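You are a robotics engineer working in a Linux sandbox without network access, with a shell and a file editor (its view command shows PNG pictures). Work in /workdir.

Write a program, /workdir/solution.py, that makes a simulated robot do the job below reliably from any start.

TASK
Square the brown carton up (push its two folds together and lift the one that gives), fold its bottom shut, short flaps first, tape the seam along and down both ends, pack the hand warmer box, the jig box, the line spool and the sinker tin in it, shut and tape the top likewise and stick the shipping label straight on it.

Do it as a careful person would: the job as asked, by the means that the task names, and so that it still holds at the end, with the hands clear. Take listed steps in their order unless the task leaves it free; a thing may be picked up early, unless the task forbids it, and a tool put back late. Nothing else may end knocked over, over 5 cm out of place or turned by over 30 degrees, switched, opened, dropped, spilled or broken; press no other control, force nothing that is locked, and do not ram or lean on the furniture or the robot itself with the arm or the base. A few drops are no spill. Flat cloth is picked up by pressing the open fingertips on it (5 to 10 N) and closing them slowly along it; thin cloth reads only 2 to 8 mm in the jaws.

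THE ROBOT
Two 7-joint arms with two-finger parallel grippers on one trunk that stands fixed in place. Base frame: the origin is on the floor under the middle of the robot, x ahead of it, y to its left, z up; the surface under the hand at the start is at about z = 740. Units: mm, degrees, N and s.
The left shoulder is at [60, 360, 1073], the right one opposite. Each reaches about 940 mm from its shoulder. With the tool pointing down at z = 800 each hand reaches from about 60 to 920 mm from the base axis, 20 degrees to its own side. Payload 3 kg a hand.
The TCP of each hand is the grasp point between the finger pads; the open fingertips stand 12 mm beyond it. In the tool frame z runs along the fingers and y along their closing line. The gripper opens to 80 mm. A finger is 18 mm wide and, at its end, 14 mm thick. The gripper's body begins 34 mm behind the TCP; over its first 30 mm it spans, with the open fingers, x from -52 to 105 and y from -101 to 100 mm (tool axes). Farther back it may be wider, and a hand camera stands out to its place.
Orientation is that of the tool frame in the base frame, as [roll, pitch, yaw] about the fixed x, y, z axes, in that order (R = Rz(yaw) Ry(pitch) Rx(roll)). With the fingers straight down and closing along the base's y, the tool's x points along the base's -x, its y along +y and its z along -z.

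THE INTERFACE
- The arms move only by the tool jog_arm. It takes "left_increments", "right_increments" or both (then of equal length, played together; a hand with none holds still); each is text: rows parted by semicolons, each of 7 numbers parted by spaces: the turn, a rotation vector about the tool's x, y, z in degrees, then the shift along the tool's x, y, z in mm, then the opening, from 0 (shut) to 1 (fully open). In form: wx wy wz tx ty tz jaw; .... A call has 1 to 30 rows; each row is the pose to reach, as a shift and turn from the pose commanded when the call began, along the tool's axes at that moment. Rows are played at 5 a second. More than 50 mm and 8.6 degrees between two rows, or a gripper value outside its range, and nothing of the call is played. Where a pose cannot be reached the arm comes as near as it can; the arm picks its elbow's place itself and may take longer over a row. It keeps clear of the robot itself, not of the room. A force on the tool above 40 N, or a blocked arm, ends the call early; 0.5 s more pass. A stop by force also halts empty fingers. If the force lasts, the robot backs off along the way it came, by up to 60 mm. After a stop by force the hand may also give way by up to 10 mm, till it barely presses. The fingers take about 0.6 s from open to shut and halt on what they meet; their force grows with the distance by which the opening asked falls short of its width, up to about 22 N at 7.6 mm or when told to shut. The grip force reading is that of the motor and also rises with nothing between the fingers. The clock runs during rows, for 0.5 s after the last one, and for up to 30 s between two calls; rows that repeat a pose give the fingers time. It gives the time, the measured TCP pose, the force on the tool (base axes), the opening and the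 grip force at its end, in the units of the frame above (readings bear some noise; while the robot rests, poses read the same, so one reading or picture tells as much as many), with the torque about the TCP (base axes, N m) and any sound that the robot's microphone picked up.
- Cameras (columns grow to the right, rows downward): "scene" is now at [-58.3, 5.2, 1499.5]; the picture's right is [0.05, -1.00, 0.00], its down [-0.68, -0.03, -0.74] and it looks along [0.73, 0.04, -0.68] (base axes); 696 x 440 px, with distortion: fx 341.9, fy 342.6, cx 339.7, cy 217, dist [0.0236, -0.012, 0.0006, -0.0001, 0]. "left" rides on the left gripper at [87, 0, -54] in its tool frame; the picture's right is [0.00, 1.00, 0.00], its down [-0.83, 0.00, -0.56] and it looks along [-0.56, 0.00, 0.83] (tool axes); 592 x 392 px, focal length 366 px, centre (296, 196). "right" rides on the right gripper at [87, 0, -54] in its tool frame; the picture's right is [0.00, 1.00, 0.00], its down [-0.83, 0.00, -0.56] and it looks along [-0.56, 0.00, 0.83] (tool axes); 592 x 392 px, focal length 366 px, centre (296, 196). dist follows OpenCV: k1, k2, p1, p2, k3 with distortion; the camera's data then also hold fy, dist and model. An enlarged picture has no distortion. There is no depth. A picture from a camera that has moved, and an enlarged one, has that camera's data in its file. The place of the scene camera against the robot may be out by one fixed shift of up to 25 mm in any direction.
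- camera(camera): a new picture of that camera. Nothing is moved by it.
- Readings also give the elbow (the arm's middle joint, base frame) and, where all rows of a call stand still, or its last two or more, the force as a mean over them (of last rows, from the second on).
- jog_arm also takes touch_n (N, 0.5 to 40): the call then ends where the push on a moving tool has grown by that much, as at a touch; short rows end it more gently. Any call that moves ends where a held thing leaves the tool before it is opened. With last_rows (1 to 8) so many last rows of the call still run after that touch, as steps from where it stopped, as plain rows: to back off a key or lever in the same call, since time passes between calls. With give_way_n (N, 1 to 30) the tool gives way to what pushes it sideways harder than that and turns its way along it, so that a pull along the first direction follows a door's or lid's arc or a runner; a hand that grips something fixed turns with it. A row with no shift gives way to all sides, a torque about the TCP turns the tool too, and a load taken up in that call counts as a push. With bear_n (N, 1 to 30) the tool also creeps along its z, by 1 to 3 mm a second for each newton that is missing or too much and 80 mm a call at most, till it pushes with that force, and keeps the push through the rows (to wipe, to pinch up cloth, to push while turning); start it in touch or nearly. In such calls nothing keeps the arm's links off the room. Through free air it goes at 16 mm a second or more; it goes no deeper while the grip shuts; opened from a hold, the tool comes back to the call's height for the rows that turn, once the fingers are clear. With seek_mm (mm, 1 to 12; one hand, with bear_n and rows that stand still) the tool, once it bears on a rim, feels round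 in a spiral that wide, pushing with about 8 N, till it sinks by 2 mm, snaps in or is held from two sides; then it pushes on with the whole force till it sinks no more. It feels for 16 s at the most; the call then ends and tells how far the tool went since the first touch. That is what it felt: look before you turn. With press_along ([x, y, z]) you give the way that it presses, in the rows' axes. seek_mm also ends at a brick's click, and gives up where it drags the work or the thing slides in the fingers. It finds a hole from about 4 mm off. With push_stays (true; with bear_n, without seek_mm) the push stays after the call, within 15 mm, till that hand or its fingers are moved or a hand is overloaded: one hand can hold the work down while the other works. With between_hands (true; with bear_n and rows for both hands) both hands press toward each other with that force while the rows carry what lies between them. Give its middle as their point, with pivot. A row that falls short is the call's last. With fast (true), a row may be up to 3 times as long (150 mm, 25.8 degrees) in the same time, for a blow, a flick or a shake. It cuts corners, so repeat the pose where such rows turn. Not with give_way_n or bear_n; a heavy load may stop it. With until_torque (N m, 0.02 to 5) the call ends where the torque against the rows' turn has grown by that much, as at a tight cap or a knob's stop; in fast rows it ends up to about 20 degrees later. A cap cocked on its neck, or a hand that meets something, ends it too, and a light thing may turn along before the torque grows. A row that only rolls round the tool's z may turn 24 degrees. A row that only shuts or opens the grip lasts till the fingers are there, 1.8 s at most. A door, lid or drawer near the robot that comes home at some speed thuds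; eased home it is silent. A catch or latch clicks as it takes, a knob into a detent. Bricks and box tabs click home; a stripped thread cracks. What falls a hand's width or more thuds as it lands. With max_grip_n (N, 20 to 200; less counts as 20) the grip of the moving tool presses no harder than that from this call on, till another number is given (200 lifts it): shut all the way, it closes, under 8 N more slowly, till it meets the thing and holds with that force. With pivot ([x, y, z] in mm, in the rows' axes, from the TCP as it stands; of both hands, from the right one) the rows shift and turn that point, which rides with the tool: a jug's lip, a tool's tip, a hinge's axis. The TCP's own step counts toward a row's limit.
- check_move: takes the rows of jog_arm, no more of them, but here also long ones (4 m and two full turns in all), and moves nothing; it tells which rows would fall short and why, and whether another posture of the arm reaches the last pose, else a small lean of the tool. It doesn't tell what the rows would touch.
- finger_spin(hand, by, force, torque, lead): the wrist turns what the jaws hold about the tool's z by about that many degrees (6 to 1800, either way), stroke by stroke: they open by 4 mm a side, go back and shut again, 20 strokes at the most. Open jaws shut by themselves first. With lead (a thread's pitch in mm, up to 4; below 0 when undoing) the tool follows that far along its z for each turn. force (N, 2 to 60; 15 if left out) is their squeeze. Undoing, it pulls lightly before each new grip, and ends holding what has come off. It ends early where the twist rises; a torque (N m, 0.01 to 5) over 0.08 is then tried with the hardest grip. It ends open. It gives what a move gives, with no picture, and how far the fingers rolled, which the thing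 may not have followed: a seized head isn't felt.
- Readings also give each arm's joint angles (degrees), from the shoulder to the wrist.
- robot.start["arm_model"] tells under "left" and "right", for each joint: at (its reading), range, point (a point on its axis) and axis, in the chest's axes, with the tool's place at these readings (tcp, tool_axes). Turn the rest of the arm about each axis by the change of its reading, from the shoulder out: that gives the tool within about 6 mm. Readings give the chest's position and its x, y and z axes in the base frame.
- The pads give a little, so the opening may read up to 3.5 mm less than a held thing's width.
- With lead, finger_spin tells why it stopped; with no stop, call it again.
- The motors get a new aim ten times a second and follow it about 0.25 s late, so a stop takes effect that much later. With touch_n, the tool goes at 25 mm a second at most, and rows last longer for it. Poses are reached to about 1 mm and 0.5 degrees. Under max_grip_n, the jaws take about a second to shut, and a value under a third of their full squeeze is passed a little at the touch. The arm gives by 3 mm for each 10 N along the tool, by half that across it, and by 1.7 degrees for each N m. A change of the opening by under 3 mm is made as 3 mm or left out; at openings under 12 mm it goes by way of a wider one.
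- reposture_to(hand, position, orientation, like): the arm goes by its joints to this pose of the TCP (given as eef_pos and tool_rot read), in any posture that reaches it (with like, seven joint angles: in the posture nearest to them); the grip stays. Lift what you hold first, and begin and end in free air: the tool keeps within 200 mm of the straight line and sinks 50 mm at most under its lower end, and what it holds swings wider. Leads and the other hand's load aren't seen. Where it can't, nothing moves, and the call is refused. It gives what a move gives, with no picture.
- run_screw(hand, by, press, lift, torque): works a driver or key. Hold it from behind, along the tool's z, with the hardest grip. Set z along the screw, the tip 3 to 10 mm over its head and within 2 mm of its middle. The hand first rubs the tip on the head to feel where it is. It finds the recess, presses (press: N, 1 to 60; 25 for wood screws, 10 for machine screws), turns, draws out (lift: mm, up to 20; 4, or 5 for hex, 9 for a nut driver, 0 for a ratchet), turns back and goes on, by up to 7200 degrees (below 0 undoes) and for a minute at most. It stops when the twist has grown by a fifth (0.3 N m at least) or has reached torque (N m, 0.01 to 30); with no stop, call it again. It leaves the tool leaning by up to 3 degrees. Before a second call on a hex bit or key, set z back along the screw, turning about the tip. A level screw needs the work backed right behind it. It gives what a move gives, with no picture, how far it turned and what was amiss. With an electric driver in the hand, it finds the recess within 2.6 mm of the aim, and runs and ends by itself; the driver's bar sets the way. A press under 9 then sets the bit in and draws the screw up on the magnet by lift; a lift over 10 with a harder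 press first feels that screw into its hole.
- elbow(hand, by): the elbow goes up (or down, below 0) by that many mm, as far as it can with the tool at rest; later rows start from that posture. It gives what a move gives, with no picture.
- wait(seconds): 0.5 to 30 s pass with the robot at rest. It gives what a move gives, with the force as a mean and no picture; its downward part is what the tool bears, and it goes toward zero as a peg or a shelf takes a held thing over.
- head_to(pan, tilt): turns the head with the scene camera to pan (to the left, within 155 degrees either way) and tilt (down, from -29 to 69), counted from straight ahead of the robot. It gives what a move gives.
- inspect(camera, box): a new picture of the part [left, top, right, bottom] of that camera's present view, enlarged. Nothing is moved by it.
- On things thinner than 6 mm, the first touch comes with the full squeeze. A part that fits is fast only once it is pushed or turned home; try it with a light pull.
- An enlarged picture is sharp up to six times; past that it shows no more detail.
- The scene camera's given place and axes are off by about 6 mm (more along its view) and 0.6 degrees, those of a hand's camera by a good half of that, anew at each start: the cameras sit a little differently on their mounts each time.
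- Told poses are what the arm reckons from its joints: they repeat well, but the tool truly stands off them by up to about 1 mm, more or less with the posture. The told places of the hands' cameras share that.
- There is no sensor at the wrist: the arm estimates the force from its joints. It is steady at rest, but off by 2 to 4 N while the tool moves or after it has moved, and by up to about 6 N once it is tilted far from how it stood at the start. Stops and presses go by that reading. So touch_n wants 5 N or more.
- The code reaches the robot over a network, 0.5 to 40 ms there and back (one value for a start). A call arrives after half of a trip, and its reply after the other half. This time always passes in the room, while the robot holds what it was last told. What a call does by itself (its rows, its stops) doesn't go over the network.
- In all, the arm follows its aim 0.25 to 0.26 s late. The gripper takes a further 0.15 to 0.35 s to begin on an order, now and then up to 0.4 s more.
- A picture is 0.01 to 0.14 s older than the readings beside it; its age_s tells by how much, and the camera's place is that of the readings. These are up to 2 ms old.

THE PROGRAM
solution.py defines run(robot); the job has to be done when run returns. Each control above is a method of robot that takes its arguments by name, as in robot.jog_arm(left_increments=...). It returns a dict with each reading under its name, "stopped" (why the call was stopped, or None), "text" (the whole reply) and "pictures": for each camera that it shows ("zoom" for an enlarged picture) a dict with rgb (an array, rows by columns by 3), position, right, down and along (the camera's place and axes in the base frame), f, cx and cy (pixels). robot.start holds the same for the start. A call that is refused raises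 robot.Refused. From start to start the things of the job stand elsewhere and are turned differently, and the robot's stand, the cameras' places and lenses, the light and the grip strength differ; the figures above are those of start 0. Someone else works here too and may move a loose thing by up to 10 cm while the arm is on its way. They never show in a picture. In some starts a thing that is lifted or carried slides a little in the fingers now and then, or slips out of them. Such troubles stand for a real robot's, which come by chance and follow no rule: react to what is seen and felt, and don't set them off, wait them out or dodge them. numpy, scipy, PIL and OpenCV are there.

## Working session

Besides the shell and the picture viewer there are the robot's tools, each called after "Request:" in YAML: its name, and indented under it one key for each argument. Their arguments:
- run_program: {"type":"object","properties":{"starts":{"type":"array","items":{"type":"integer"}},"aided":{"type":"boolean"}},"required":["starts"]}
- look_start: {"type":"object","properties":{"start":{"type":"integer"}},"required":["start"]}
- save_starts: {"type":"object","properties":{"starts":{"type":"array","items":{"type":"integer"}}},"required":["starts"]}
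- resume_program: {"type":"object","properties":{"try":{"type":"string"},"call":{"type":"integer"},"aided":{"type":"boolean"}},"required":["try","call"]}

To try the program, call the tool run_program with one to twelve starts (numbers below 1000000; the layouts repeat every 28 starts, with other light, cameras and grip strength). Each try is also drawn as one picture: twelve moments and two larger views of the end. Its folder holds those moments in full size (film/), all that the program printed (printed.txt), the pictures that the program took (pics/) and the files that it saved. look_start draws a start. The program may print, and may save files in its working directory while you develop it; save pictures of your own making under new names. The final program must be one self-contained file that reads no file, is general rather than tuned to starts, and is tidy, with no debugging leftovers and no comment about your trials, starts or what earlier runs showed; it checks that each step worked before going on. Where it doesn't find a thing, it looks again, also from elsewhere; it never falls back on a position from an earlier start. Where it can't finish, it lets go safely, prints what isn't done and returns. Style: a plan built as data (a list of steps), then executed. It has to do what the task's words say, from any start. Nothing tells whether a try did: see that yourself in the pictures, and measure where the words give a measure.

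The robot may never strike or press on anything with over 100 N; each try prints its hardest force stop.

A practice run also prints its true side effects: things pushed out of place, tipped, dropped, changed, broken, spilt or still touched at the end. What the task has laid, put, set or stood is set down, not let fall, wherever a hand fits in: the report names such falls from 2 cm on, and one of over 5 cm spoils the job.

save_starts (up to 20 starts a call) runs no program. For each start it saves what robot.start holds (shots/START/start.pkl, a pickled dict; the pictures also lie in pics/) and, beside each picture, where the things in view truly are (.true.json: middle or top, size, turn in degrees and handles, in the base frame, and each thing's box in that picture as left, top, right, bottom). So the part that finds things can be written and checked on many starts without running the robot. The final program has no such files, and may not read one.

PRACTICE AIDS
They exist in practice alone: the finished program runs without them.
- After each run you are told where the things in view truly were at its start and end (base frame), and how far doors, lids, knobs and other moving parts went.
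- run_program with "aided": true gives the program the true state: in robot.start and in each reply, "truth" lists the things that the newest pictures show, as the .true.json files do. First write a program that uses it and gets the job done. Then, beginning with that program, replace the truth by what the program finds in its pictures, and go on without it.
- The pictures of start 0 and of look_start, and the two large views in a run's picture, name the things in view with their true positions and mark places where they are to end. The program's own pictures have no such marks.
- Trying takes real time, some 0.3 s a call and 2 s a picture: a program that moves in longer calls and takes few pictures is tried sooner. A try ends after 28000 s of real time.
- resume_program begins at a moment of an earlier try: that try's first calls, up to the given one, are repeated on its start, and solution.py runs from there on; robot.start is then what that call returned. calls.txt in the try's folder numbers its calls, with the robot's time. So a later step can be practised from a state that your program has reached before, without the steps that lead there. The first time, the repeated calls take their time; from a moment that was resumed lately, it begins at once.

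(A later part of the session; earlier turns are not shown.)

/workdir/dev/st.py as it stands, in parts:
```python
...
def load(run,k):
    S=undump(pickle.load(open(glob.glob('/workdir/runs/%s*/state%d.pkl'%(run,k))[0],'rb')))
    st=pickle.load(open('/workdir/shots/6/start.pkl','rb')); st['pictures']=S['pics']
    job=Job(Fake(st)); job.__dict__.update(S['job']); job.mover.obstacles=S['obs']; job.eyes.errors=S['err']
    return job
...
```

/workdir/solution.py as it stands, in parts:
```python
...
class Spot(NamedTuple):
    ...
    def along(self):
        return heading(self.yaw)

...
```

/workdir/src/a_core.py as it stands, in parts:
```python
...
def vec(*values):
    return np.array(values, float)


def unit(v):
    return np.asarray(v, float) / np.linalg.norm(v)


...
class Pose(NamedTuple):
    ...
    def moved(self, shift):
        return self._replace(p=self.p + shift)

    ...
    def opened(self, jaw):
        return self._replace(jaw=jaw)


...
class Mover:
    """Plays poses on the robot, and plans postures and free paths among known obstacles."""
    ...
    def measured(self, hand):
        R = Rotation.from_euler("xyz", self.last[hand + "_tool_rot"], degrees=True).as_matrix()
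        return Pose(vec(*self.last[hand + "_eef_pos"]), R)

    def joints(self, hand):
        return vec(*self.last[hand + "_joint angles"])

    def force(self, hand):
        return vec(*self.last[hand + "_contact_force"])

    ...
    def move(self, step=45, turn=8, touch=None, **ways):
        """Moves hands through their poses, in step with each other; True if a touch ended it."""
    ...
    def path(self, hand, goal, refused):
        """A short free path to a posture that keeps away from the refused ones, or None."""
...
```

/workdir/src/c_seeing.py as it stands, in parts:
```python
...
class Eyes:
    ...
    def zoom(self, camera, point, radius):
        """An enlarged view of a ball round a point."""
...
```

Request:
run_program:
  starts: [46,47,48,49,50,51,52,53,54,55]

```text
start 46: the program ran to its end; ended at 1126 s after 664 calls; force stops 0; side effects: jig box was let fall 2 cm into its place; line spool was let fall 3 cm into its place; picture: runs/082_start46/film.png
truly, at the start (base frame, mm): hand warmer box middle [748.0, 114.0, 757.0], turned -139.0 degrees; brown carton inside top [532.0, -216.0, 818.0], turned -88.0 degrees; jig box middle [548.0, 1.0, 753.0], turned -70.0 degrees; line spool middle [508.0, 196.0, 752.0], turned -27.0 degrees; sinker tin middle [584.0, 105.0, 754.0], turned -165.0 degrees; shipping label middle [770.0, -32.0, 815.0], turned -81.0 degrees; brown carton back wall middle [582.0, -364.0, 751.0], turned to 178.0 degrees (shut 90.0, open 0.0); brown carton back bottom flap middle [494.0, -367.0, 751.0], turned to 0.0 degrees (shut 90.0, open 0.0); brown carton left wall middle [576.0, -189.0, 748.0], turned to 2.0 degrees (shut 90.0, open 0.0); brown carton front bottom flap middle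 [488.0, -218.0, 742.0], turned to 0.0 degrees (shut 90.0, open 0.0); brown carton left bottom flap middle [491.0, -192.0, 748.0], turned to 0.0 degrees (shut 90.0, open 0.0); brown carton back top flap middle [671.0, -361.0, 751.0], turned to 0.0 degrees (shut 90.0, open 0.0); brown carton front top flap middle [666.0, -211.0, 742.0], turned to 0.0 degrees (shut 90.0, open 0.0); brown carton left top flap middle [661.0, -186.0, 748.0], turned to 0.0 degrees (shut 90.0, open 0.0); label feeder middle [796.0, -28.0, 777.0], turned -81.0 degrees; blue tape gun middle [661.0, -571.0, 769.0], turned 15.0 degrees
truly, at the end (base frame, mm): brown carton middle [593.0, 110.0, 792.0], turned -71.0 degrees; shipping label middle [547.0, 96.0, 845.0], turned -161.0 degrees; brown carton left top flap middle [500.0, 144.0, 839.0], turned to 89.9 degrees (shut 90.0, open 0.0)
truly, parts that move: brown carton back wall turns from 90 (shut) to 0 (open) degrees: 178 at the start, 45 to 178 on the way, 90.7 at the end; brown carton back bottom flap turns from 90 (shut) to 0 (open) degrees: 0 at the start, -2.9 to 90.3 on the way, 90 at the end; brown carton left wall turns from 90 (shut) to 0 (open) degrees: 2 at the start, 2 to 135.1 on the way, 89.3 at the end; brown carton front bottom flap turns from 90 (shut) to 0 (open) degrees: 0 at the start, 0 to 90.3 on the way, 90 at the end; brown carton left bottom flap turns from 90 (shut) to 0 (open) degrees: 0 at the start, 0 to 140.9 on the way, 89.7 at the end; brown carton back top flap turns from 90 (shut) to 0 (open) degrees: 0 at the start, -87.2 to 90.3 on the way, 90 at the end; brown carton front top flap turns from 90 (shut) to 0 (open) degrees: 0 at the start, -86.3 to 90.3 on the way, 90.2 at the end; brown carton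 left top flap turns from 90 (shut) to 0 (open) degrees: 0 at the start, -80.4 to 138.7 on the way, 89.9 at the end
pack the hand warmer box: stopped in row 4 (left hand): the held thing left the tool; the commanded pose is now the measured one
pack the jig box: stopped (left hand): the held thing left the tool; the commanded pose is now the measured one
The carton is packed, taped and labelled.

start 47: the program ran to its end; ended at 996 s after 584 calls; force stops 0; side effects: hand warmer box was let fall 3 cm into its place; line spool was let fall 3 cm into its place; sinker tin was let fall 3 cm into its place; picture: runs/082_start47/film.png
truly, at the start (base frame, mm): brown carton middle [650.0, -125.0, 742.0], turned -90.0 degrees; hand warmer box middle [650.0, 74.0, 757.0], turned -63.0 degrees; brown carton inside top [605.0, -125.0, 818.0], turned -90.0 degrees; jig box middle [537.0, 93.0, 753.0], turned 72.0 degrees; line spool middle [499.0, 245.0, 752.0], turned -159.0 degrees; sinker tin middle [600.0, 209.0, 754.0], turned -42.0 degrees; shipping label middle [798.0, 132.0, 815.0], turned -121.0 degrees; brown carton back bottom flap middle [561.0, -275.0, 751.0], turned to 0.0 degrees (shut 90.0, open 0.0); brown carton right bottom flap middle [565.0, -300.0, 744.0], turned to -0.0 degrees (shut 90.0, open 0.0); brown carton back wall middle [650.0, -275.0, 751.0], turned to 178.0 degrees (shut 90.0, open 0.0); brown carton front bottom flap middle [561.0, -125.0, 742.0], turned to 0.0 degrees (shut 90.0, open 0.0); brown carton left bottom flap middle [565.0, -100.0, 748.0], turned to 0.0 degrees (shut 90.0, open 0.0); brown carton back top flap middle [739.0, -275.0, 751.0], turned to 0.0 degrees (shut 90.0, open 0.0); brown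 carton left wall middle [650.0, -100.0, 748.0], turned to 2.0 degrees (shut 90.0, open 0.0); brown carton front top flap middle [739.0, -125.0, 742.0], turned to 0.0 degrees (shut 90.0, open 0.0); brown carton left top flap middle [735.0, -100.0, 748.0], turned to 0.0 degrees (shut 90.0, open 0.0)
truly, at the end (base frame, mm): brown carton middle [657.0, -26.0, 792.0], turned -64.0 degrees; shipping label middle [614.0, -43.0, 845.0], turned -154.0 degrees
truly, parts that move: brown carton back bottom flap turns from 90 (shut) to 0 (open) degrees: 0 at the start, -2.9 to 90.3 on the way, 90 at the end; brown carton right bottom flap turns from 90 (shut) to 0 (open) degrees: -0 at the start, -0 to 144.6 on the way, 89.7 at the end; brown carton back wall turns from 90 (shut) to 0 (open) degrees: 178 at the start, 45 to 178 on the way, 90.7 at the end; brown carton front bottom flap turns from 90 (shut) to 0 (open) degrees: 0 at the start, 0 to 90.3 on the way, 90 at the end; brown carton left bottom flap turns from 90 (shut) to 0 (open) degrees: 0 at the start, 0 to 143.9 on the way, 89.7 at the end; brown carton back top flap turns from 90 (shut) to 0 (open) degrees: 0 at the start, -86.7 to 90.3 on the way, 90.1 at the end; brown carton left wall turns from 90 (shut) to 0 (open) degrees: 2 at the start, 2 to 135.1 on the way, 89.3 at the end; brown carton front top flap turns from 90 (shut) to 0 (open) degrees: 0 at the start, -86.2 to 90.3 on the way, 90.3 at the end
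The carton is packed, taped and labelled.

start 48: the program ran to its end; ended at 1107 s after 663 calls; force stops 0; side effects: hand warmer box was let fall 2 cm into its place; sinker tin was let fall 3 cm into its place; picture: runs/082_start48/film.png
truly, at the start (base frame, mm): brown carton middle [600.0, -225.0, 742.0], turned -90.0 degrees; hand warmer box middle [644.0, 13.0, 757.0], turned -117.0 degrees; brown carton inside top [555.0, -225.0, 818.0], turned -90.0 degrees; jig box middle [534.0, 169.0, 753.0], turned 1.0 degrees; line spool middle [480.0, -43.0, 752.0], turned 157.0 degrees; sinker tin middle [630.0, 121.0, 754.0], turned 55.0 degrees; shipping label middle [771.0, -64.0, 815.0], turned -64.0 degrees; brown carton back bottom flap middle [511.0, -375.0, 751.0], turned to 0.0 degrees (shut 90.0, open 0.0); brown carton back wall middle [600.0, -375.0, 751.0], turned to 178.0 degrees (shut 90.0, open 0.0); brown carton back top flap middle [689.0, -375.0, 751.0], turned to 0.0 degrees (shut 90.0, open 0.0); brown carton front bottom flap middle [511.0, -225.0, 742.0], turned to 0.0 degrees (shut 90.0, open 0.0); brown carton left bottom flap middle [515.0, -200.0, 748.0], turned to 0.0 degrees (shut 90.0, open 0.0); brown carton left wall middle [600.0, -200.0, 748.0], turned to 2.0 degrees (shut 90.0, open 0.0); label feeder middle [795.0, -53.0, 777.0], turned -64.0 degrees; brown carton front top flap middle [689.0, -225.0, 742.0], turned to 0.0 degrees (shut 90.0, open 0.0); brown carton left top flap middle [685.0, -200.0, 748.0], turned to 0.0 degrees (shut 90.0, open 0.0)
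truly, at the end (base frame, mm): brown carton middle [605.0, 51.0, 792.0], turned -61.0 degrees; shipping label middle [564.0, 26.0, 845.0], turned -151.0 degrees
truly, parts that move: brown carton back bottom flap turns from 90 (shut) to 0 (open) degrees: 0 at the start, -2.9 to 90.3 on the way, 90 at the end; brown carton back wall turns from 90 (shut) to 0 (open) degrees: 178 at the start, 45 to 178 on the way, 90.7 at the end; brown carton back top flap turns from 90 (shut) to 0 (open) degrees: 0 at the start, -87.8 to 90.3 on the way, 90.1 at the end; brown carton front bottom flap turns from 90 (shut) to 0 (open) degrees: 0 at the start, 0 to 90.3 on the way, 90 at the end; brown carton left bottom flap turns from 90 (shut) to 0 (open) degrees: 0 at the start, 0 to 145.5 on the way, 89.7 at the end; brown carton left wall turns from 90 (shut) to 0 (open) degrees: 2 at the start, 2 to 135.1 on the way, 89.3 at the end; brown carton front top flap turns from 90 (shut) to 0 (open) degrees: 0 at the start, -84.8 to 90.3 on the way, 90.3 at the end; brown carton left top flap turns from 90 (shut) to 0 (open) degrees: 0 at the start, -80.2 to 138.6 on the way, 89.9 at the end
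tape the bottom: stopped in row 1 (right hand): the held thing left the tool; the commanded pose is now the measured one
The carton is packed, taped and labelled.

start 49: the program ran to its end; ended at 1082 s after 632 calls; force stops 1, the hardest at 40 N; side effects: line spool was let fall 2 cm into its place; sinker tin was let fall 3 cm into its place; picture: runs/082_start49/film.png
truly, at the start (base frame, mm): brown carton middle [700.0, -125.0, 742.0], turned -90.0 degrees; hand warmer box middle [655.0, 124.0, 757.0], turned 45.0 degrees; brown carton inside top [655.0, -125.0, 818.0], turned -90.0 degrees; jig box middle [666.0, 28.0, 753.0], turned 3.0 degrees; line spool middle [575.0, 276.0, 752.0], turned 67.0 degrees; sinker tin middle [688.0, 278.0, 754.0], turned -10.0 degrees; shipping label middle [795.0, 92.0, 815.0], turned -100.0 degrees; brown carton front bottom flap middle [611.0, -125.0, 742.0], turned to 0.0 degrees (shut 90.0, open 0.0); brown carton left bottom flap middle [615.0, -100.0, 748.0], turned to 0.0 degrees (shut 90.0, open 0.0); brown carton back bottom flap middle [611.0, -275.0, 751.0], turned to 0.0 degrees (shut 90.0, open 0.0); brown carton right bottom flap middle [615.0, -300.0, 744.0], turned to -0.0 degrees (shut 90.0, open 0.0); brown carton left wall middle [700.0, -100.0, 748.0], turned to 2.0 degrees (shut 90.0, open 0.0); brown carton back wall middle [700.0, -275.0, 751.0], turned to 178.0 degrees (shut 90.0, open 0.0); brown carton left top flap middle [785.0, -100.0, 748.0], turned to 0.0 degrees (shut 90.0, open 0.0); brown carton front top flap middle [789.0, -125.0, 742.0], turned to 0.0 degrees (shut 90.0, open 0.0); brown carton back top flap middle [789.0, -275.0, 751.0], turned to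 0.0 degrees (shut 90.0, open 0.0)
truly, at the end (base frame, mm): brown carton middle [706.0, -19.0, 792.0], turned -61.0 degrees; hand warmer box middle [622.0, 7.0, 764.0], turned -135.0 degrees; brown carton inside top [639.0, -57.0, 748.0], turned -61.0 degrees; jig box middle [658.0, -121.0, 760.0], turned 42.0 degrees; line spool middle [600.0, -73.0, 758.0], turned 130.0 degrees; sinker tin middle [686.0, -38.0, 759.0], turned -132.0 degrees; shipping label middle [616.0, -74.0, 845.0], turned 29.0 degrees
truly, parts that move: brown carton front bottom flap turns from 90 (shut) to 0 (open) degrees: 0 at the start, 0 to 90.3 on the way, 90 at the end; brown carton left bottom flap turns from 90 (shut) to 0 (open) degrees: 0 at the start, 0 to 142.3 on the way, 89.7 at the end; brown carton back bottom flap turns from 90 (shut) to 0 (open) degrees: 0 at the start, -2.9 to 90.3 on the way, 90 at the end; brown carton right bottom flap turns from 90 (shut) to 0 (open) degrees: -0 at the start, -0 to 140.3 on the way, 89.7 at the end; brown carton left wall turns from 90 (shut) to 0 (open) degrees: 2 at the start, 2 to 135.1 on the way, 89.5 at the end; brown carton back wall turns from 90 (shut) to 0 (open) degrees: 178 at the start, 45 to 178 on the way, 90.5 at the end; brown carton left top flap turns from 90 (shut) to 0 (open) degrees: 0 at the start, -80.6 to 138.7 on the way, 89.9 at the end; brown carton front top flap turns from 90 (shut) to 0 (open) degrees: 0 at the start, -84.7 to 90.3 on the way, 90.2 at the end
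stick the label on: stopped in row 28 (left hand): the force on the tool passed its limit at 40 N 
The carton is packed, taped and labelled.

start 50: the program ran to its end; ended at 1171 s after 693 calls; force stops 0; side effects: hand warmer box was let fall 2 cm into its place; line spool was let fall 2 cm into its place; sinker tin was let fall 2 cm into its place; picture: runs/082_start50/film.png
truly, at the start (base frame, mm): brown carton middle [700.0, -225.0, 742.0], turned -90.0 degrees; hand warmer box middle [690.0, 24.0, 757.0], turned -68.0 degrees; brown carton inside top [655.0, -225.0, 818.0], turned -90.0 degrees; jig box middle [582.0, 1.0, 753.0], turned -64.0 degrees; line spool middle [627.0, 182.0, 752.0], turned 156.0 degrees; sinker tin middle [737.0, 165.0, 754.0], turned -68.0 degrees; shipping label middle [856.0, -12.0, 815.0], turned -75.0 degrees; brown carton back bottom flap middle [611.0, -375.0, 751.0], turned to 0.0 degrees (shut 90.0, open 0.0); brown carton front bottom flap middle [611.0, -225.0, 742.0], turned to 0.0 degrees (shut 90.0, open 0.0); brown carton left bottom flap middle [615.0, -200.0, 748.0], turned to 0.0 degrees (shut 90.0, open 0.0); brown carton back wall middle [700.0, -375.0, 751.0], turned to 178.0 degrees (shut 90.0, open 0.0); brown carton left wall middle [700.0, -200.0, 748.0], turned to 2.0 degrees (shut 90.0, open 0.0); brown carton back top flap middle [789.0, -375.0, 751.0], turned to 0.0 degrees (shut 90.0, open 0.0); brown carton left top flap middle [785.0, -200.0, 748.0], turned to 0.0 degrees (shut 90.0, open 0.0); brown carton front top flap middle [789.0, -225.0, 742.0], turned to 0.0 degrees (shut 90.0, open 0.0)
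truly, at the end (base frame, mm): brown carton middle [788.0, -185.0, 792.0], turned -61.0 degrees; shipping label middle [746.0, -208.0, 845.0], turned -151.0 degrees
truly, parts that move: brown carton back bottom flap turns from 90 (shut) to 0 (open) degrees: 0 at the start, -2.9 to 90.3 on the way, 90 at the end; brown carton front bottom flap turns from 90 (shut) to 0 (open) degrees: 0 at the start, 0 to 90.3 on the way, 90 at the end; brown carton left bottom flap turns from 90 (shut) to 0 (open) degrees: 0 at the start, 0 to 141.1 on the way, 89.7 at the end; brown carton back wall turns from 90 (shut) to 0 (open) degrees: 178 at the start, 45 to 178 on the way, 90.6 at the end; brown carton left wall turns from 90 (shut) to 0 (open) degrees: 2 at the start, 2 to 135.1 on the way, 89.4 at the end; brown carton back top flap turns from 90 (shut) to 0 (open) degrees: 0 at the start, -86.1 to 90.3 on the way, 90 at the end; brown carton left top flap turns from 90 (shut) to 0 (open) degrees: 0 at the start, -80.5 to 137.3 on the way, 89.9 at the end; brown carton front top flap turns from 90 (shut) to 0 (open) degrees: 0 at the start, -84.7 to 90.3 on the way, 90.2 at the end
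square the carton up: stopped in row 4 (left hand): the held thing left the tool; the commanded pose is now the measured one
square the carton up: stopped in row 3 (left hand): the held thing left the tool; the commanded pose is now the measured one
The carton is packed, taped and labelled.

start 51: the program ran to its end; ended at 1086 s after 635 calls; force stops 0; side effects: jig box was let fall 2 cm into its place; sinker tin was let fall 3 cm into its place; picture: runs/082_start51/film.png
truly, at the start (base frame, mm): hand warmer box middle [616.0, -62.0, 757.0], turned -77.0 degrees; brown carton inside top [605.0, -225.0, 818.0], turned -90.0 degrees; jig box middle [682.0, 49.0, 753.0], turned -4.0 degrees; line spool middle [528.0, -35.0, 752.0], turned 67.0 degrees; sinker tin middle [561.0, 111.0, 754.0], turned 53.0 degrees; shipping label middle [812.0, -35.0, 815.0], turned -96.0 degrees; brown carton left bottom flap middle [565.0, -200.0, 748.0], turned to 0.0 degrees (shut 90.0, open 0.0); brown carton front bottom flap middle [561.0, -225.0, 742.0], turned to 0.0 degrees (shut 90.0, open 0.0); brown carton back bottom flap middle [561.0, -375.0, 751.0], turned to 0.0 degrees (shut 90.0, open 0.0); brown carton left wall middle [650.0, -200.0, 748.0], turned to 2.0 degrees (shut 90.0, open 0.0); brown carton back wall middle [650.0, -375.0, 751.0], turned to 178.0 degrees (shut 90.0, open 0.0); label feeder middle [838.0, -38.0, 777.0], turned -96.0 degrees; brown carton left top flap middle [735.0, -200.0, 748.0], turned to 0.0 degrees (shut 90.0, open 0.0); brown carton front top flap middle [739.0, -225.0, 742.0], turned to 0.0 degrees (shut 90.0, open 0.0); brown carton back top flap middle [739.0, -375.0, 751.0], turned to 0.0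 degrees (shut 90.0, open 0.0)
truly, at the end (base frame, mm): brown carton middle [703.0, -167.0, 792.0], turned -71.0 degrees; shipping label middle [658.0, -181.0, 845.0], turned -161.0 degrees
truly, parts that move: brown carton left bottom flap turns from 90 (shut) to 0 (open) degrees: 0 at the start, 0 to 142.9 on the way, 89.7 at the end; brown carton front bottom flap turns from 90 (shut) to 0 (open) degrees: 0 at the start, 0 to 90.3 on the way, 90 at the end; brown carton back bottom flap turns from 90 (shut) to 0 (open) degrees: 0 at the start, -2.9 to 90.3 on the way, 90 at the end; brown carton left wall turns from 90 (shut) to 0 (open) degrees: 2 at the start, 2 to 135.1 on the way, 89.3 at the end; brown carton back wall turns from 90 (shut) to 0 (open) degrees: 178 at the start, 45 to 178 on the way, 90.7 at the end; brown carton left top flap turns from 90 (shut) to 0 (open) degrees: 0 at the start, -80.5 to 138.7 on the way, 89.9 at the end; brown carton front top flap turns from 90 (shut) to 0 (open) degrees: 0 at the start, -84.4 to 90.3 on the way, 90.3 at the end; brown carton back top flap turns from 90 (shut) to 0 (open) degrees: 0 at the start, -88.1 to 90.3 on the way, 90.1 at the end
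The carton is packed, taped and labelled.

start 52: the program ran to its end; ended at 1014 s after 585 calls; force stops 0; side effects: jig box was let fall 3 cm into its place; line spool was let fall 3 cm into its place; sinker tin was let fall 2 cm into its place; picture: runs/082_start52/film.png
truly, at the start (base frame, mm): brown carton middle [700.0, -125.0, 742.0], turned -90.0 degrees; hand warmer box middle [691.0, 70.0, 757.0], turned 82.0 degrees; brown carton inside top [655.0, -125.0, 818.0], turned -90.0 degrees; jig box middle [596.0, 176.0, 753.0], turned 173.0 degrees; line spool middle [637.0, 269.0, 752.0], turned -166.0 degrees; sinker tin middle [747.0, 210.0, 754.0], turned -57.0 degrees; shipping label middle [877.0, 53.0, 815.0], turned -110.0 degrees; brown carton back bottom flap middle [611.0, -275.0, 751.0], turned to 0.0 degrees (shut 90.0, open 0.0); brown carton back wall middle [700.0, -275.0, 751.0], turned to 178.0 degrees (shut 90.0, open 0.0); brown carton front bottom flap middle [611.0, -125.0, 742.0], turned to 0.0 degrees (shut 90.0, open 0.0); brown carton left bottom flap middle [615.0, -100.0, 748.0], turned to 0.0 degrees (shut 90.0, open 0.0); brown carton left wall middle [700.0, -100.0, 748.0], turned to 2.0 degrees (shut 90.0, open 0.0); brown carton back top flap middle [789.0, -275.0, 751.0], turned to 0.0 degrees (shut 90.0, open 0.0); brown carton front top flap middle [789.0, -125.0, 742.0], turned to 0.0 degrees (shut 90.0, open 0.0); brown carton left top flap middle [785.0, -100.0, 748.0], turned to 0.0 degrees (shut 90.0, open 0.0); blue tape gun middle [809.0, -467.0, 769.0], turned 30.0 degrees
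truly, at the end (base frame, mm): brown carton middle [701.0, -19.0, 792.0], turned -61.0 degrees; shipping label middle [662.0, -40.0, 845.0], turned -152.0 degrees
truly, parts that move: brown carton back bottom flap turns from 90 (shut) to 0 (open) degrees: 0 at the start, -2.9 to 90.3 on the way, 90 at the end; brown carton back wall turns from 90 (shut) to 0 (open) degrees: 178 at the start, 45 to 178 on the way, 90.7 at the end; brown carton front bottom flap turns from 90 (shut) to 0 (open) degrees: 0 at the start, 0 to 90.3 on the way, 90 at the end; brown carton left bottom flap turns from 90 (shut) to 0 (open) degrees: 0 at the start, 0 to 143.1 on the way, 89.7 at the end; brown carton left wall turns from 90 (shut) to 0 (open) degrees: 2 at the start, 2 to 135.1 on the way, 89.3 at the end; brown carton back top flap turns from 90 (shut) to 0 (open) degrees: 0 at the start, -86.6 to 90.3 on the way, 90.1 at the end; brown carton front top flap turns from 90 (shut) to 0 (open) degrees: 0 at the start, -85 to 90.3 on the way, 90.3 at the end; brown carton left top flap turns from 90 (shut) to 0 (open) degrees: 0 at the start, -80.9 to 138.6 on the way, 90 at the end
The carton is packed, taped and labelled.

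start 53: the program ran to its end; ended at 1161 s after 686 calls; force stops 0; side effects: hand warmer box was let fall 2 cm into its place; jig box was let fall 3 cm into its place; line spool was let fall 3 cm into its place; sinker tin was let fall 3 cm into its place; picture: runs/082_start53/film.png
truly, at the start (base frame, mm): hand warmer box middle [687.0, 31.0, 757.0], turned -14.0 degrees; brown carton inside top [605.0, -225.0, 818.0], turned -90.0 degrees; jig box middle [529.0, -49.0, 753.0], turned 86.0 degrees; line spool middle [629.0, 149.0, 752.0], turned 80.0 degrees; sinker tin middle [641.0, -85.0, 754.0], turned -7.0 degrees; shipping label middle [818.0, -4.0, 815.0], turned -81.0 degrees; brown carton back bottom flap middle [561.0, -375.0, 751.0], turned to 0.0 degrees (shut 90.0, open 0.0); brown carton front bottom flap middle [561.0, -225.0, 742.0], turned to 0.0 degrees (shut 90.0, open 0.0); brown carton left bottom flap middle [565.0, -200.0, 748.0], turned to 0.0 degrees (shut 90.0, open 0.0); brown carton back wall middle [650.0, -375.0, 751.0], turned to 178.0 degrees (shut 90.0, open 0.0); brown carton left wall middle [650.0, -200.0, 748.0], turned to 2.0 degrees (shut 90.0, open 0.0); brown carton back top flap middle [739.0, -375.0, 751.0], turned to 0.0 degrees (shut 90.0, open 0.0); brown carton left top flap middle [735.0, -200.0, 748.0], turned to 0.0 degrees (shut 90.0, open 0.0); brown carton front top flap middle [739.0, -225.0, 742.0], turned to 0.0 degrees (shut 90.0, open 0.0)
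truly, at the end (base frame, mm): brown carton middle [719.0, -177.0, 792.0], turned -81.0 degrees; shipping label middle [673.0, -183.0, 845.0], turned -171.0 degrees
truly, parts that move: brown carton back bottom flap turns from 90 (shut) to 0 (open) degrees: 0 at the start, -2.9 to 90.3 on the way, 90 at the end; brown carton front bottom flap turns from 90 (shut) to 0 (open) degrees: 0 at the start, 0 to 90.3 on the way, 90 at the end; brown carton left bottom flap turns from 90 (shut) to 0 (open) degrees: 0 at the start, 0 to 143.8 on the way, 89.7 at the end; brown carton back wall turns from 90 (shut) to 0 (open) degrees: 178 at the start, 45 to 178 on the way, 90.9 at the end; brown carton left wall turns from 90 (shut) to 0 (open) degrees: 2 at the start, 2 to 135.1 on the way, 89.1 at the end; brown carton back top flap turns from 90 (shut) to 0 (open) degrees: 0 at the start, -87.4 to 90.3 on the way, 90 at the end; brown carton left top flap turns from 90 (shut) to 0 (open) degrees: 0 at the start, -80.1 to 138.6 on the way, 89.9 at the end; brown carton front top flap turns from 90 (shut) to 0 (open) degrees: 0 at the start, -85 to 90.3 on the way, 90.3 at the end
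tape the top: stopped in row 4 (right hand): the held thing left the tool; the commanded pose is now the measured one
The carton is packed, taped and labelled.

start 54: the program ran to its end; ended at 1102 s after 640 calls; force stops 0; side effects: hand warmer box was let fall 2 cm into its place; jig box was let fall 2 cm into its place; sinker tin was let fall 3 cm into its place; picture: runs/082_start54/film.png
truly, at the start (base frame, mm): brown carton middle [650.0, -225.0, 742.0], turned -90.0 degrees; hand warmer box middle [541.0, 37.0, 757.0], turned 82.0 degrees; brown carton inside top [605.0, -225.0, 818.0], turned -90.0 degrees; jig box middle [514.0, -87.0, 753.0], turned -20.0 degrees; line spool middle [627.0, 211.0, 752.0], turned 9.0 degrees; sinker tin middle [638.0, -79.0, 754.0], turned 121.0 degrees; shipping label middle [748.0, 86.0, 815.0], turned -55.0 degrees; brown carton front bottom flap middle [561.0, -225.0, 742.0], turned to 0.0 degrees (shut 90.0, open 0.0); brown carton left bottom flap middle [565.0, -200.0, 748.0], turned to 0.0 degrees (shut 90.0, open 0.0); brown carton back bottom flap middle [561.0, -375.0, 751.0], turned to 0.0 degrees (shut 90.0, open 0.0); label feeder middle [770.0, 101.0, 777.0], turned -55.0 degrees; brown carton left wall middle [650.0, -200.0, 748.0], turned to 2.0 degrees (shut 90.0, open 0.0); brown carton back wall middle [650.0, -375.0, 751.0], turned to 178.0 degrees (shut 90.0, open 0.0); brown carton left top flap middle [735.0, -200.0, 748.0], turned to 0.0 degrees (shut 90.0, open 0.0); brown carton front top flap middle [739.0, -225.0, 742.0], turned to 0.0 degrees (shut 90.0, open 0.0); brown carton back top flap middle [739.0, -375.0, 751.0], turned to 0.0 degrees (shut 90.0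, open 0.0)
truly, at the end (base frame, mm): shipping label middle [691.0, -141.0, 845.0], turned -151.0 degrees
truly, parts that move: brown carton front bottom flap turns from 90 (shut) to 0 (open) degrees: 0 at the start, 0 to 90.3 on the way, 90 at the end; brown carton left bottom flap turns from 90 (shut) to 0 (open) degrees: 0 at the start, 0 to 144.8 on the way, 89.7 at the end; brown carton back bottom flap turns from 90 (shut) to 0 (open) degrees: 0 at the start, -2.9 to 90.3 on the way, 90 at the end; brown carton left wall turns from 90 (shut) to 0 (open) degrees: 2 at the start, 2 to 135.1 on the way, 89.3 at the end; brown carton back wall turns from 90 (shut) to 0 (open) degrees: 178 at the start, 45 to 178 on the way, 90.7 at the end; brown carton left top flap turns from 90 (shut) to 0 (open) degrees: 0 at the start, -80.2 to 138.7 on the way, 89.9 at the end; brown carton front top flap turns from 90 (shut) to 0 (open) degrees: 0 at the start, -84.3 to 90.3 on the way, 90.3 at the end; brown carton back top flap turns from 90 (shut) to 0 (open) degrees: 0 at the start, -87.8 to 90.3 on the way, 90 at the end
The carton is packed, taped and labelled.

start 55: the program ran to its end; ended at 1005 s after 586 calls; force stops 0; side effects: line spool was let fall 3 cm into its place; sinker tin was let fall 3 cm into its place; picture: runs/082_start55/film.png
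truly, at the start (base frame, mm): brown carton middle [650.0, -125.0, 742.0], turned -90.0 degrees; hand warmer box middle [675.0, 42.0, 757.0], turned 176.0 degrees; brown carton inside top [605.0, -125.0, 818.0], turned -90.0 degrees; jig box middle [544.0, 34.0, 753.0], turned 88.0 degrees; line spool middle [620.0, 134.0, 752.0], turned -84.0 degrees; sinker tin middle [605.0, 306.0, 754.0], turned 86.0 degrees; shipping label middle [801.0, 129.0, 815.0], turned -105.0 degrees; brown carton back bottom flap middle [561.0, -275.0, 751.0], turned to 0.0 degrees (shut 90.0, open 0.0); brown carton front bottom flap middle [561.0, -125.0, 742.0], turned to 0.0 degrees (shut 90.0, open 0.0); brown carton left bottom flap middle [565.0, -100.0, 748.0], turned to 0.0 degrees (shut 90.0, open 0.0); brown carton back wall middle [650.0, -275.0, 751.0], turned to 178.0 degrees (shut 90.0, open 0.0); brown carton left wall middle [650.0, -100.0, 748.0], turned to 2.0 degrees (shut 90.0, open 0.0); label feeder middle [826.0, 122.0, 777.0], turned -105.0 degrees; brown carton back top flap middle [739.0, -275.0, 751.0], turned to 0.0 degrees (shut 90.0, open 0.0); brown carton left top flap middle [735.0, -100.0, 748.0], turned to 0.0 degrees (shut 90.0, open 0.0); brown carton front top flap middle [739.0, -125.0, 742.0], turned to 0.0 degrees (shut 90.0, open 0.0)
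truly, at the end (base frame, mm): brown carton middle [662.0, -23.0, 792.0], turned -63.0 degrees; shipping label middle [622.0, -42.0, 845.0], turned -153.0 degrees
truly, parts that move: brown carton back bottom flap turns from 90 (shut) to 0 (open) degrees: 0 at the start, -2.9 to 90.3 on the way, 90 at the end; brown carton front bottom flap turns from 90 (shut) to 0 (open) degrees: 0 at the start, 0 to 90.3 on the way, 90 at the end; brown carton left bottom flap turns from 90 (shut) to 0 (open) degrees: 0 at the start, 0 to 143.8 on the way, 89.7 at the end; brown carton back wall turns from 90 (shut) to 0 (open) degrees: 178 at the start, 45 to 178 on the way, 90.3 at the end; brown carton left wall turns from 90 (shut) to 0 (open) degrees: 2 at the start, 2 to 135.1 on the way, 89.7 at the end; brown carton back top flap turns from 90 (shut) to 0 (open) degrees: 0 at the start, -87.3 to 90.3 on the way, 90.1 at the end; brown carton left top flap turns from 90 (shut) to 0 (open) degrees: 0 at the start, -80.5 to 138.6 on the way, 90 at the end; brown carton front top flap turns from 90 (shut) to 0 (open) degrees: 0 at the start, -85.5 to 90.3 on the way, 90.3 at the end
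The carton is packed, taped and labelled.
```

```bash
cd /workdir; cp solution.py dev/final_v2.py; ls runs/082_start49 runs/082_start49/film; tail -n 40 runs/082_start49/calls.txt | cut -c1-260
```

```text
runs/082_start49:
calls.txt
film
film.png
pics
printed.txt
solution.py

runs/082_start49/film:
00_0s.png
01_32s.png
02_68s.png
03_101s.png
04_142s.png
05_221s.png
06_373s.png
07_512s.png
08_672s.png
09_790s.png
10_923s.png
11_1082s.png
593 1015.6 s jog_arm
594 1022.2 s jog_arm
595 1024.0 s jog_arm
596 1025.7 s jog_arm
597 1031.8 s jog_arm
598 1033.9 s jog_arm
599 1036.2 s jog_arm
600 1038.2 s reposture_to
601 1040.0 s reposture_to
602 1041.8 s reposture_to
603 1043.6 s reposture_to
604 1043.6 s inspect
605 1043.6 s inspect
606 1043.7 s inspect
607 1044.3 s inspect
608 1046.1 s jog_arm
609 1047.8 s reposture_to
610 1049.6 s reposture_to
611 1049.6 s inspect
612 1049.7 s inspect
613 1049.7 s inspect
614 1051.2 s jog_arm
615 1052.5 s jog_arm
616 1059.0 s jog_arm
617 1060.7 s jog_arm
618 1062.5 s jog_arm
619 1069.0 s jog_arm
620 1071.9 s jog_arm
621 1073.6 s jog_arm
622 1075.4 s jog_arm
623 1076.5 s jog_arm
624 1078.3 s reposture_to
625 1080.1 s reposture_to
626 1080.2 s inspect
627 1080.2 s inspect
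628 1080.2 s inspect
629 1080.8 s inspect
630 1080.9 s inspect
631 1080.9 s inspect
632 1081.6 s inspect
```

View /workdir/runs/082_start49/film.png

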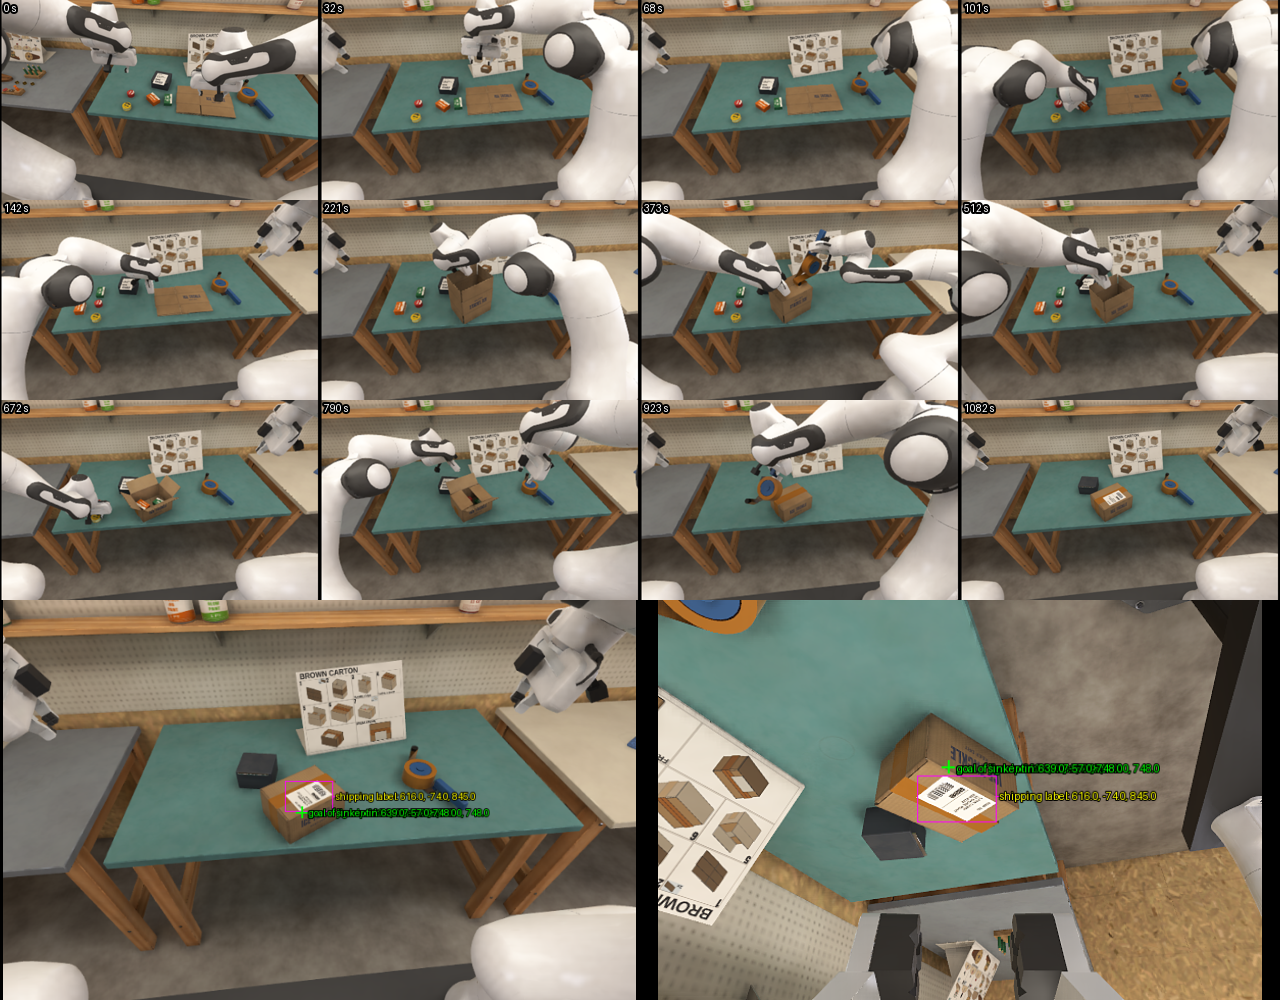

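```bash
cd /workdir; ls runs/082_start49/pics | tail -n 24; cat dev/pc.py; cat mont.py | head -30
```

```text
662_zoom.json
662_zoom.png
663_zoom.json
663_zoom.png
667_zoom.json
667_zoom.png
668_zoom.json
668_zoom.png
669_zoom.json
669_zoom.png
682_zoom.json
682_zoom.png
683_zoom.json
683_zoom.png
684_zoom.json
684_zoom.png
685_zoom.json
685_zoom.png
686_zoom.json
686_zoom.png
687_zoom.json
687_zoom.png
688_zoom.json
688_zoom.png
import sys,glob,re
from PIL import Image,ImageEnhance
# pc.py run:call ... : the picture taken at that logged call (matched by order), centre crop
out=[]
for a in sys.argv[1:]:
    run,call,*z=a.split(':'); d=glob.glob('/workdir/runs/%s*'%run)[0]
    calls=[int(l.split()[0]) for l in open(d+'/log.txt') if re.match(r'\d+ t\d+ (ins|cam)',l)]
    fs=[f for f in sorted(glob.glob(d+'/pics/*.png'),key=lambda f:int(f.split('/')[-1].split('_')[0]))]
    k=min(range(len(calls)),key=lambda k:abs(calls[k]-int(call)))
    f=fs[k-len(calls)]; print(calls[k],f.split('/')[-1],end='; ')
    i=Image.open(f).convert('RGB'); w,h=i.size; s=int(h*(float(z[0]) if z else .42))
    out.append(ImageEnhance.Brightness(i.crop((w//2-s,h//2-s,w//2+s,h//2+s)).resize((400,400),Image.LANCZOS)).enhance(1.3))
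W=Image.new('RGB',(400*min(3,len(out)),400*((len(out)+2)//3)))
for n,i in enumerate(out): W.paste(i,(400*(n%3),400*(n//3)))
W.save('/workdir/pics/m.png')
import sys,glob,os
from PIL import Image,ImageDraw
# usage: mont.py out cols scale files...
out,cols,sc=sys.argv[1],int(sys.argv[2]),float(sys.argv[3]); fs=sys.argv[4:]
ims=[Image.open(f).convert('RGB') for f in fs]
ims=[i.resize((int(i.width*sc),int(i.height*sc)),Image.LANCZOS) for i in ims]
w=max(i.width for i in ims); h=max(i.height for i in ims)
W=Image.new('RGB',(w*cols,h*((len(ims)+cols-1)//cols)))
for k,(i,f) in enumerate(zip(ims,fs)):
    d=ImageDraw.Draw(i); d.rectangle([0,0,130,12],fill='black'); d.text((1,0),os.path.basename(f),fill='yellow')
    W.paste(i,(k%cols*w,k//cols*h))
W.save(out)
```

```bash
cd /workdir; cat > dev/ends.py <<'E'
import sys,glob,json,os,re
import numpy as np
from PIL import Image,ImageEnhance,ImageDraw
# ends.py run [first last]: the last three zooms (scene, left, right) on the carton of each try
ds=sorted(glob.glob('/workdir/runs/%s_*'%sys.argv[1]),key=lambda d:int(d.split('start')[-1]))
if len(sys.argv)>2: ds=ds[int(sys.argv[2]):int(sys.argv[3])]
S=300
W=Image.new('RGB',(S*len(ds),S*3))
for c,d in enumerate(ds):
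    fs=sorted(glob.glob(d+'/pics/*zoom.png'),key=lambda f:int(f.split('/')[-1].split('_')[0]))
    got={}
    for f in fs[::-1]:
        j=json.load(open(f[:-4]+'.json')); p=j['position']; cam=0 if abs(p[1])<100 and p[0]<100 else 1 if p[1]>0 else 2
        if cam==0 and 0 not in got and len(got)==0: continue
        if cam not in got: got[cam]=f
        if len(got)==3: break
    for r,f in got.items():
        i=Image.open(f).convert('RGB'); w,h=i.size; s=int(h*.3)
        i=ImageEnhance.Brightness(i.crop((w//2-s,h//2-s,w//2+s,h//2+s)).resize((S,S),Image.LANCZOS)).enhance(1.25)
        ImageDraw.Draw(i).text((2,2),d.split('_')[-1]+' '+os.path.basename(f)[:3],fill='yellow')
        W.paste(i,(S*c,S*r))
W.save('/workdir/pics/m.png')
E
python dev/ends.py 082 0 5; cp pics/m.png pics/m1.png; python dev/ends.py 082 5 10; cp pics/m.png pics/m2.png
```

```text
(no output)
```

View /workdir/pics/m1.png

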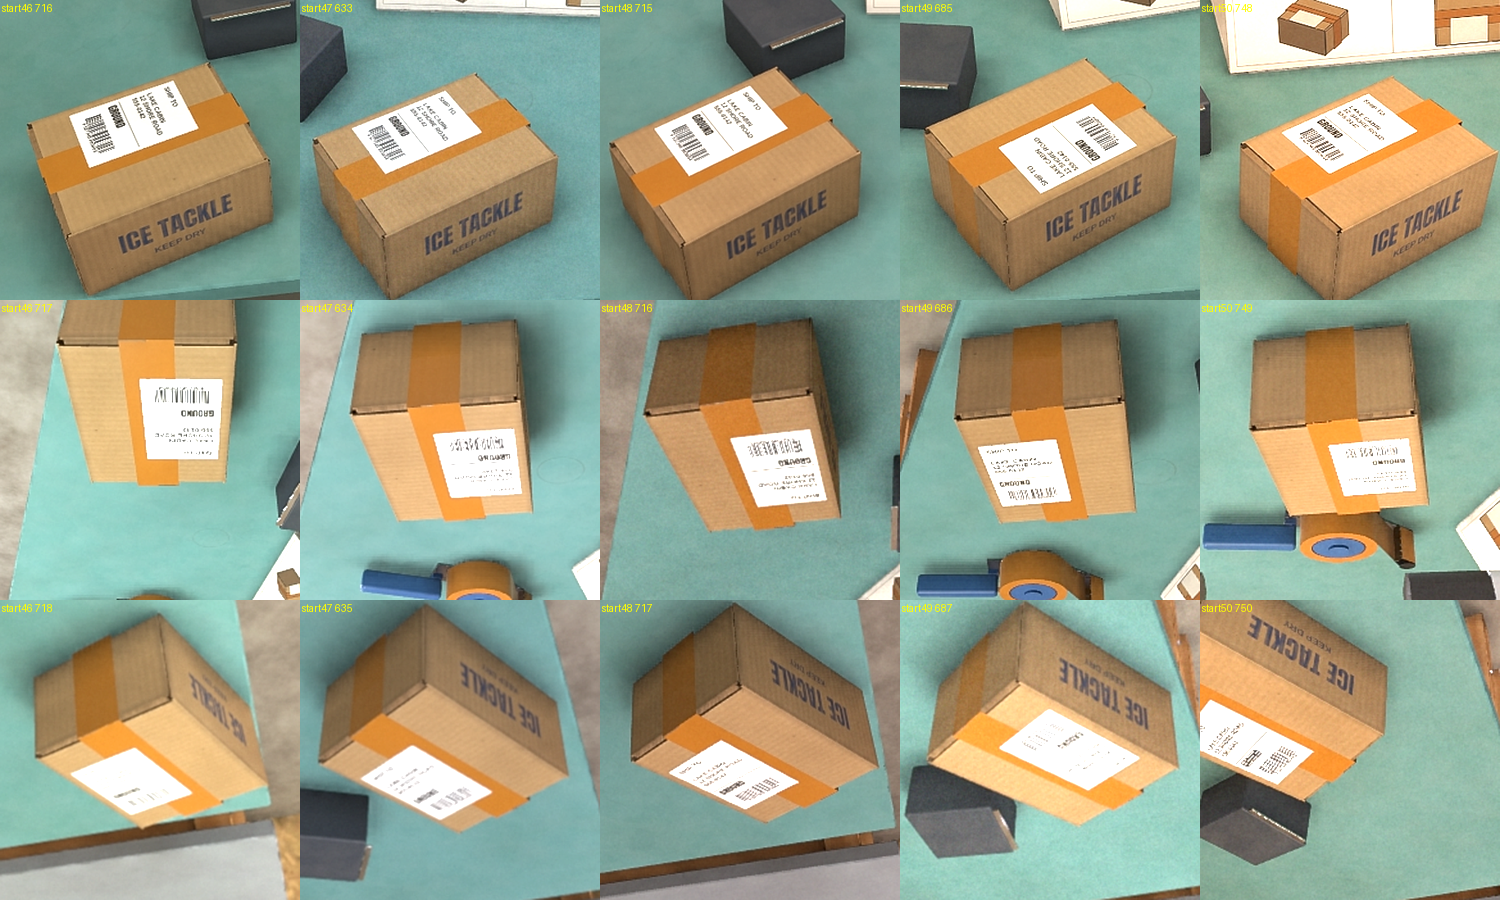

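View /workdir/pics/m2.png

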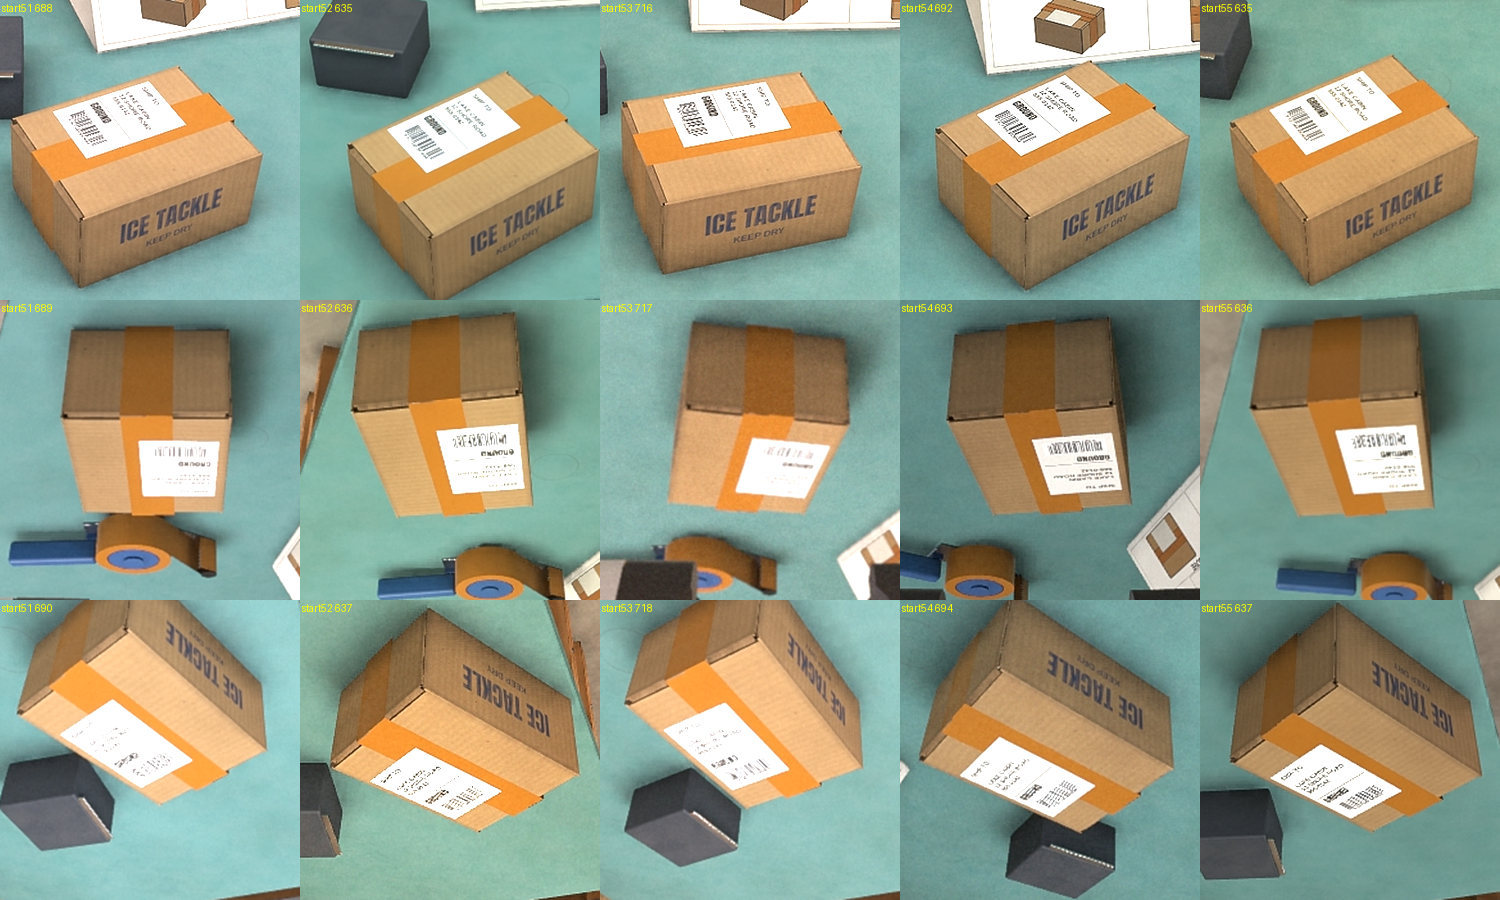

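```bash
cd /workdir; sed -n 570,600p runs/082_start49/calls.txt | tr '\n' ';'; cat > dev/old/x7.py <<'E'

def run(robot):
    m=Mover(robot); h='left'
    p=m.aim[h]; along=unit(vec(*p.R[:2,2],0)); print(p.p.round(), along.round(2), m.joints(h), m.force(h), 'right', m.aim['right'].p.round())
    p=p.opened(0.0)
    for a in (52,35,18,0,-18,-35,-52):
        for up in (4,-3):
            try: m.move(left=[p.moved(along*(a-52)+Z*(up-14))]*3)
            except Trouble as t: print(t)
            print(a,up,m.measured(h).p.round(1),m.force(h),m.joints(h),m.last['left_elbow'])
        if a in(0,-18): robot.camera(camera='scene'); robot.camera(camera='right')
        m.move(left=[p.moved(along*(a-52))])
E
cat src/a_core.py dev/old/x7.py > solution.py
```

```text
570 981.3 s jog_arm;571 984.8 s jog_arm;572 986.7 s jog_arm;573 988.6 s reposture_to;574 990.3 s reposture_to;575 991.9 s reposture_to;576 993.8 s reposture_to;577 995.6 s reposture_to;578 997.5 s reposture_to;579 997.6 s inspect;580 997.6 s inspect;581 997.6 s inspect;582 998.1 s inspect;583 998.9 s jog_arm;584 1000.6 s jog_arm;585 1002.0 s jog_arm;586 1004.3 s jog_arm;587 1005.8 s jog_arm;588 1007.9 s jog_arm;589 1009.7 s jog_arm;590 1012.2 s jog_arm;591 1013.5 s jog_arm;592 1014.2 s jog_arm;593 1015.6 s jog_arm;594 1022.2 s jog_arm;595 1024.0 s jog_arm;596 1025.7 s jog_arm;597 1031.8 s jog_arm;598 1033.9 s jog_arm;599 1036.2 s jog_arm;600 1038.2 s reposture_to;
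```

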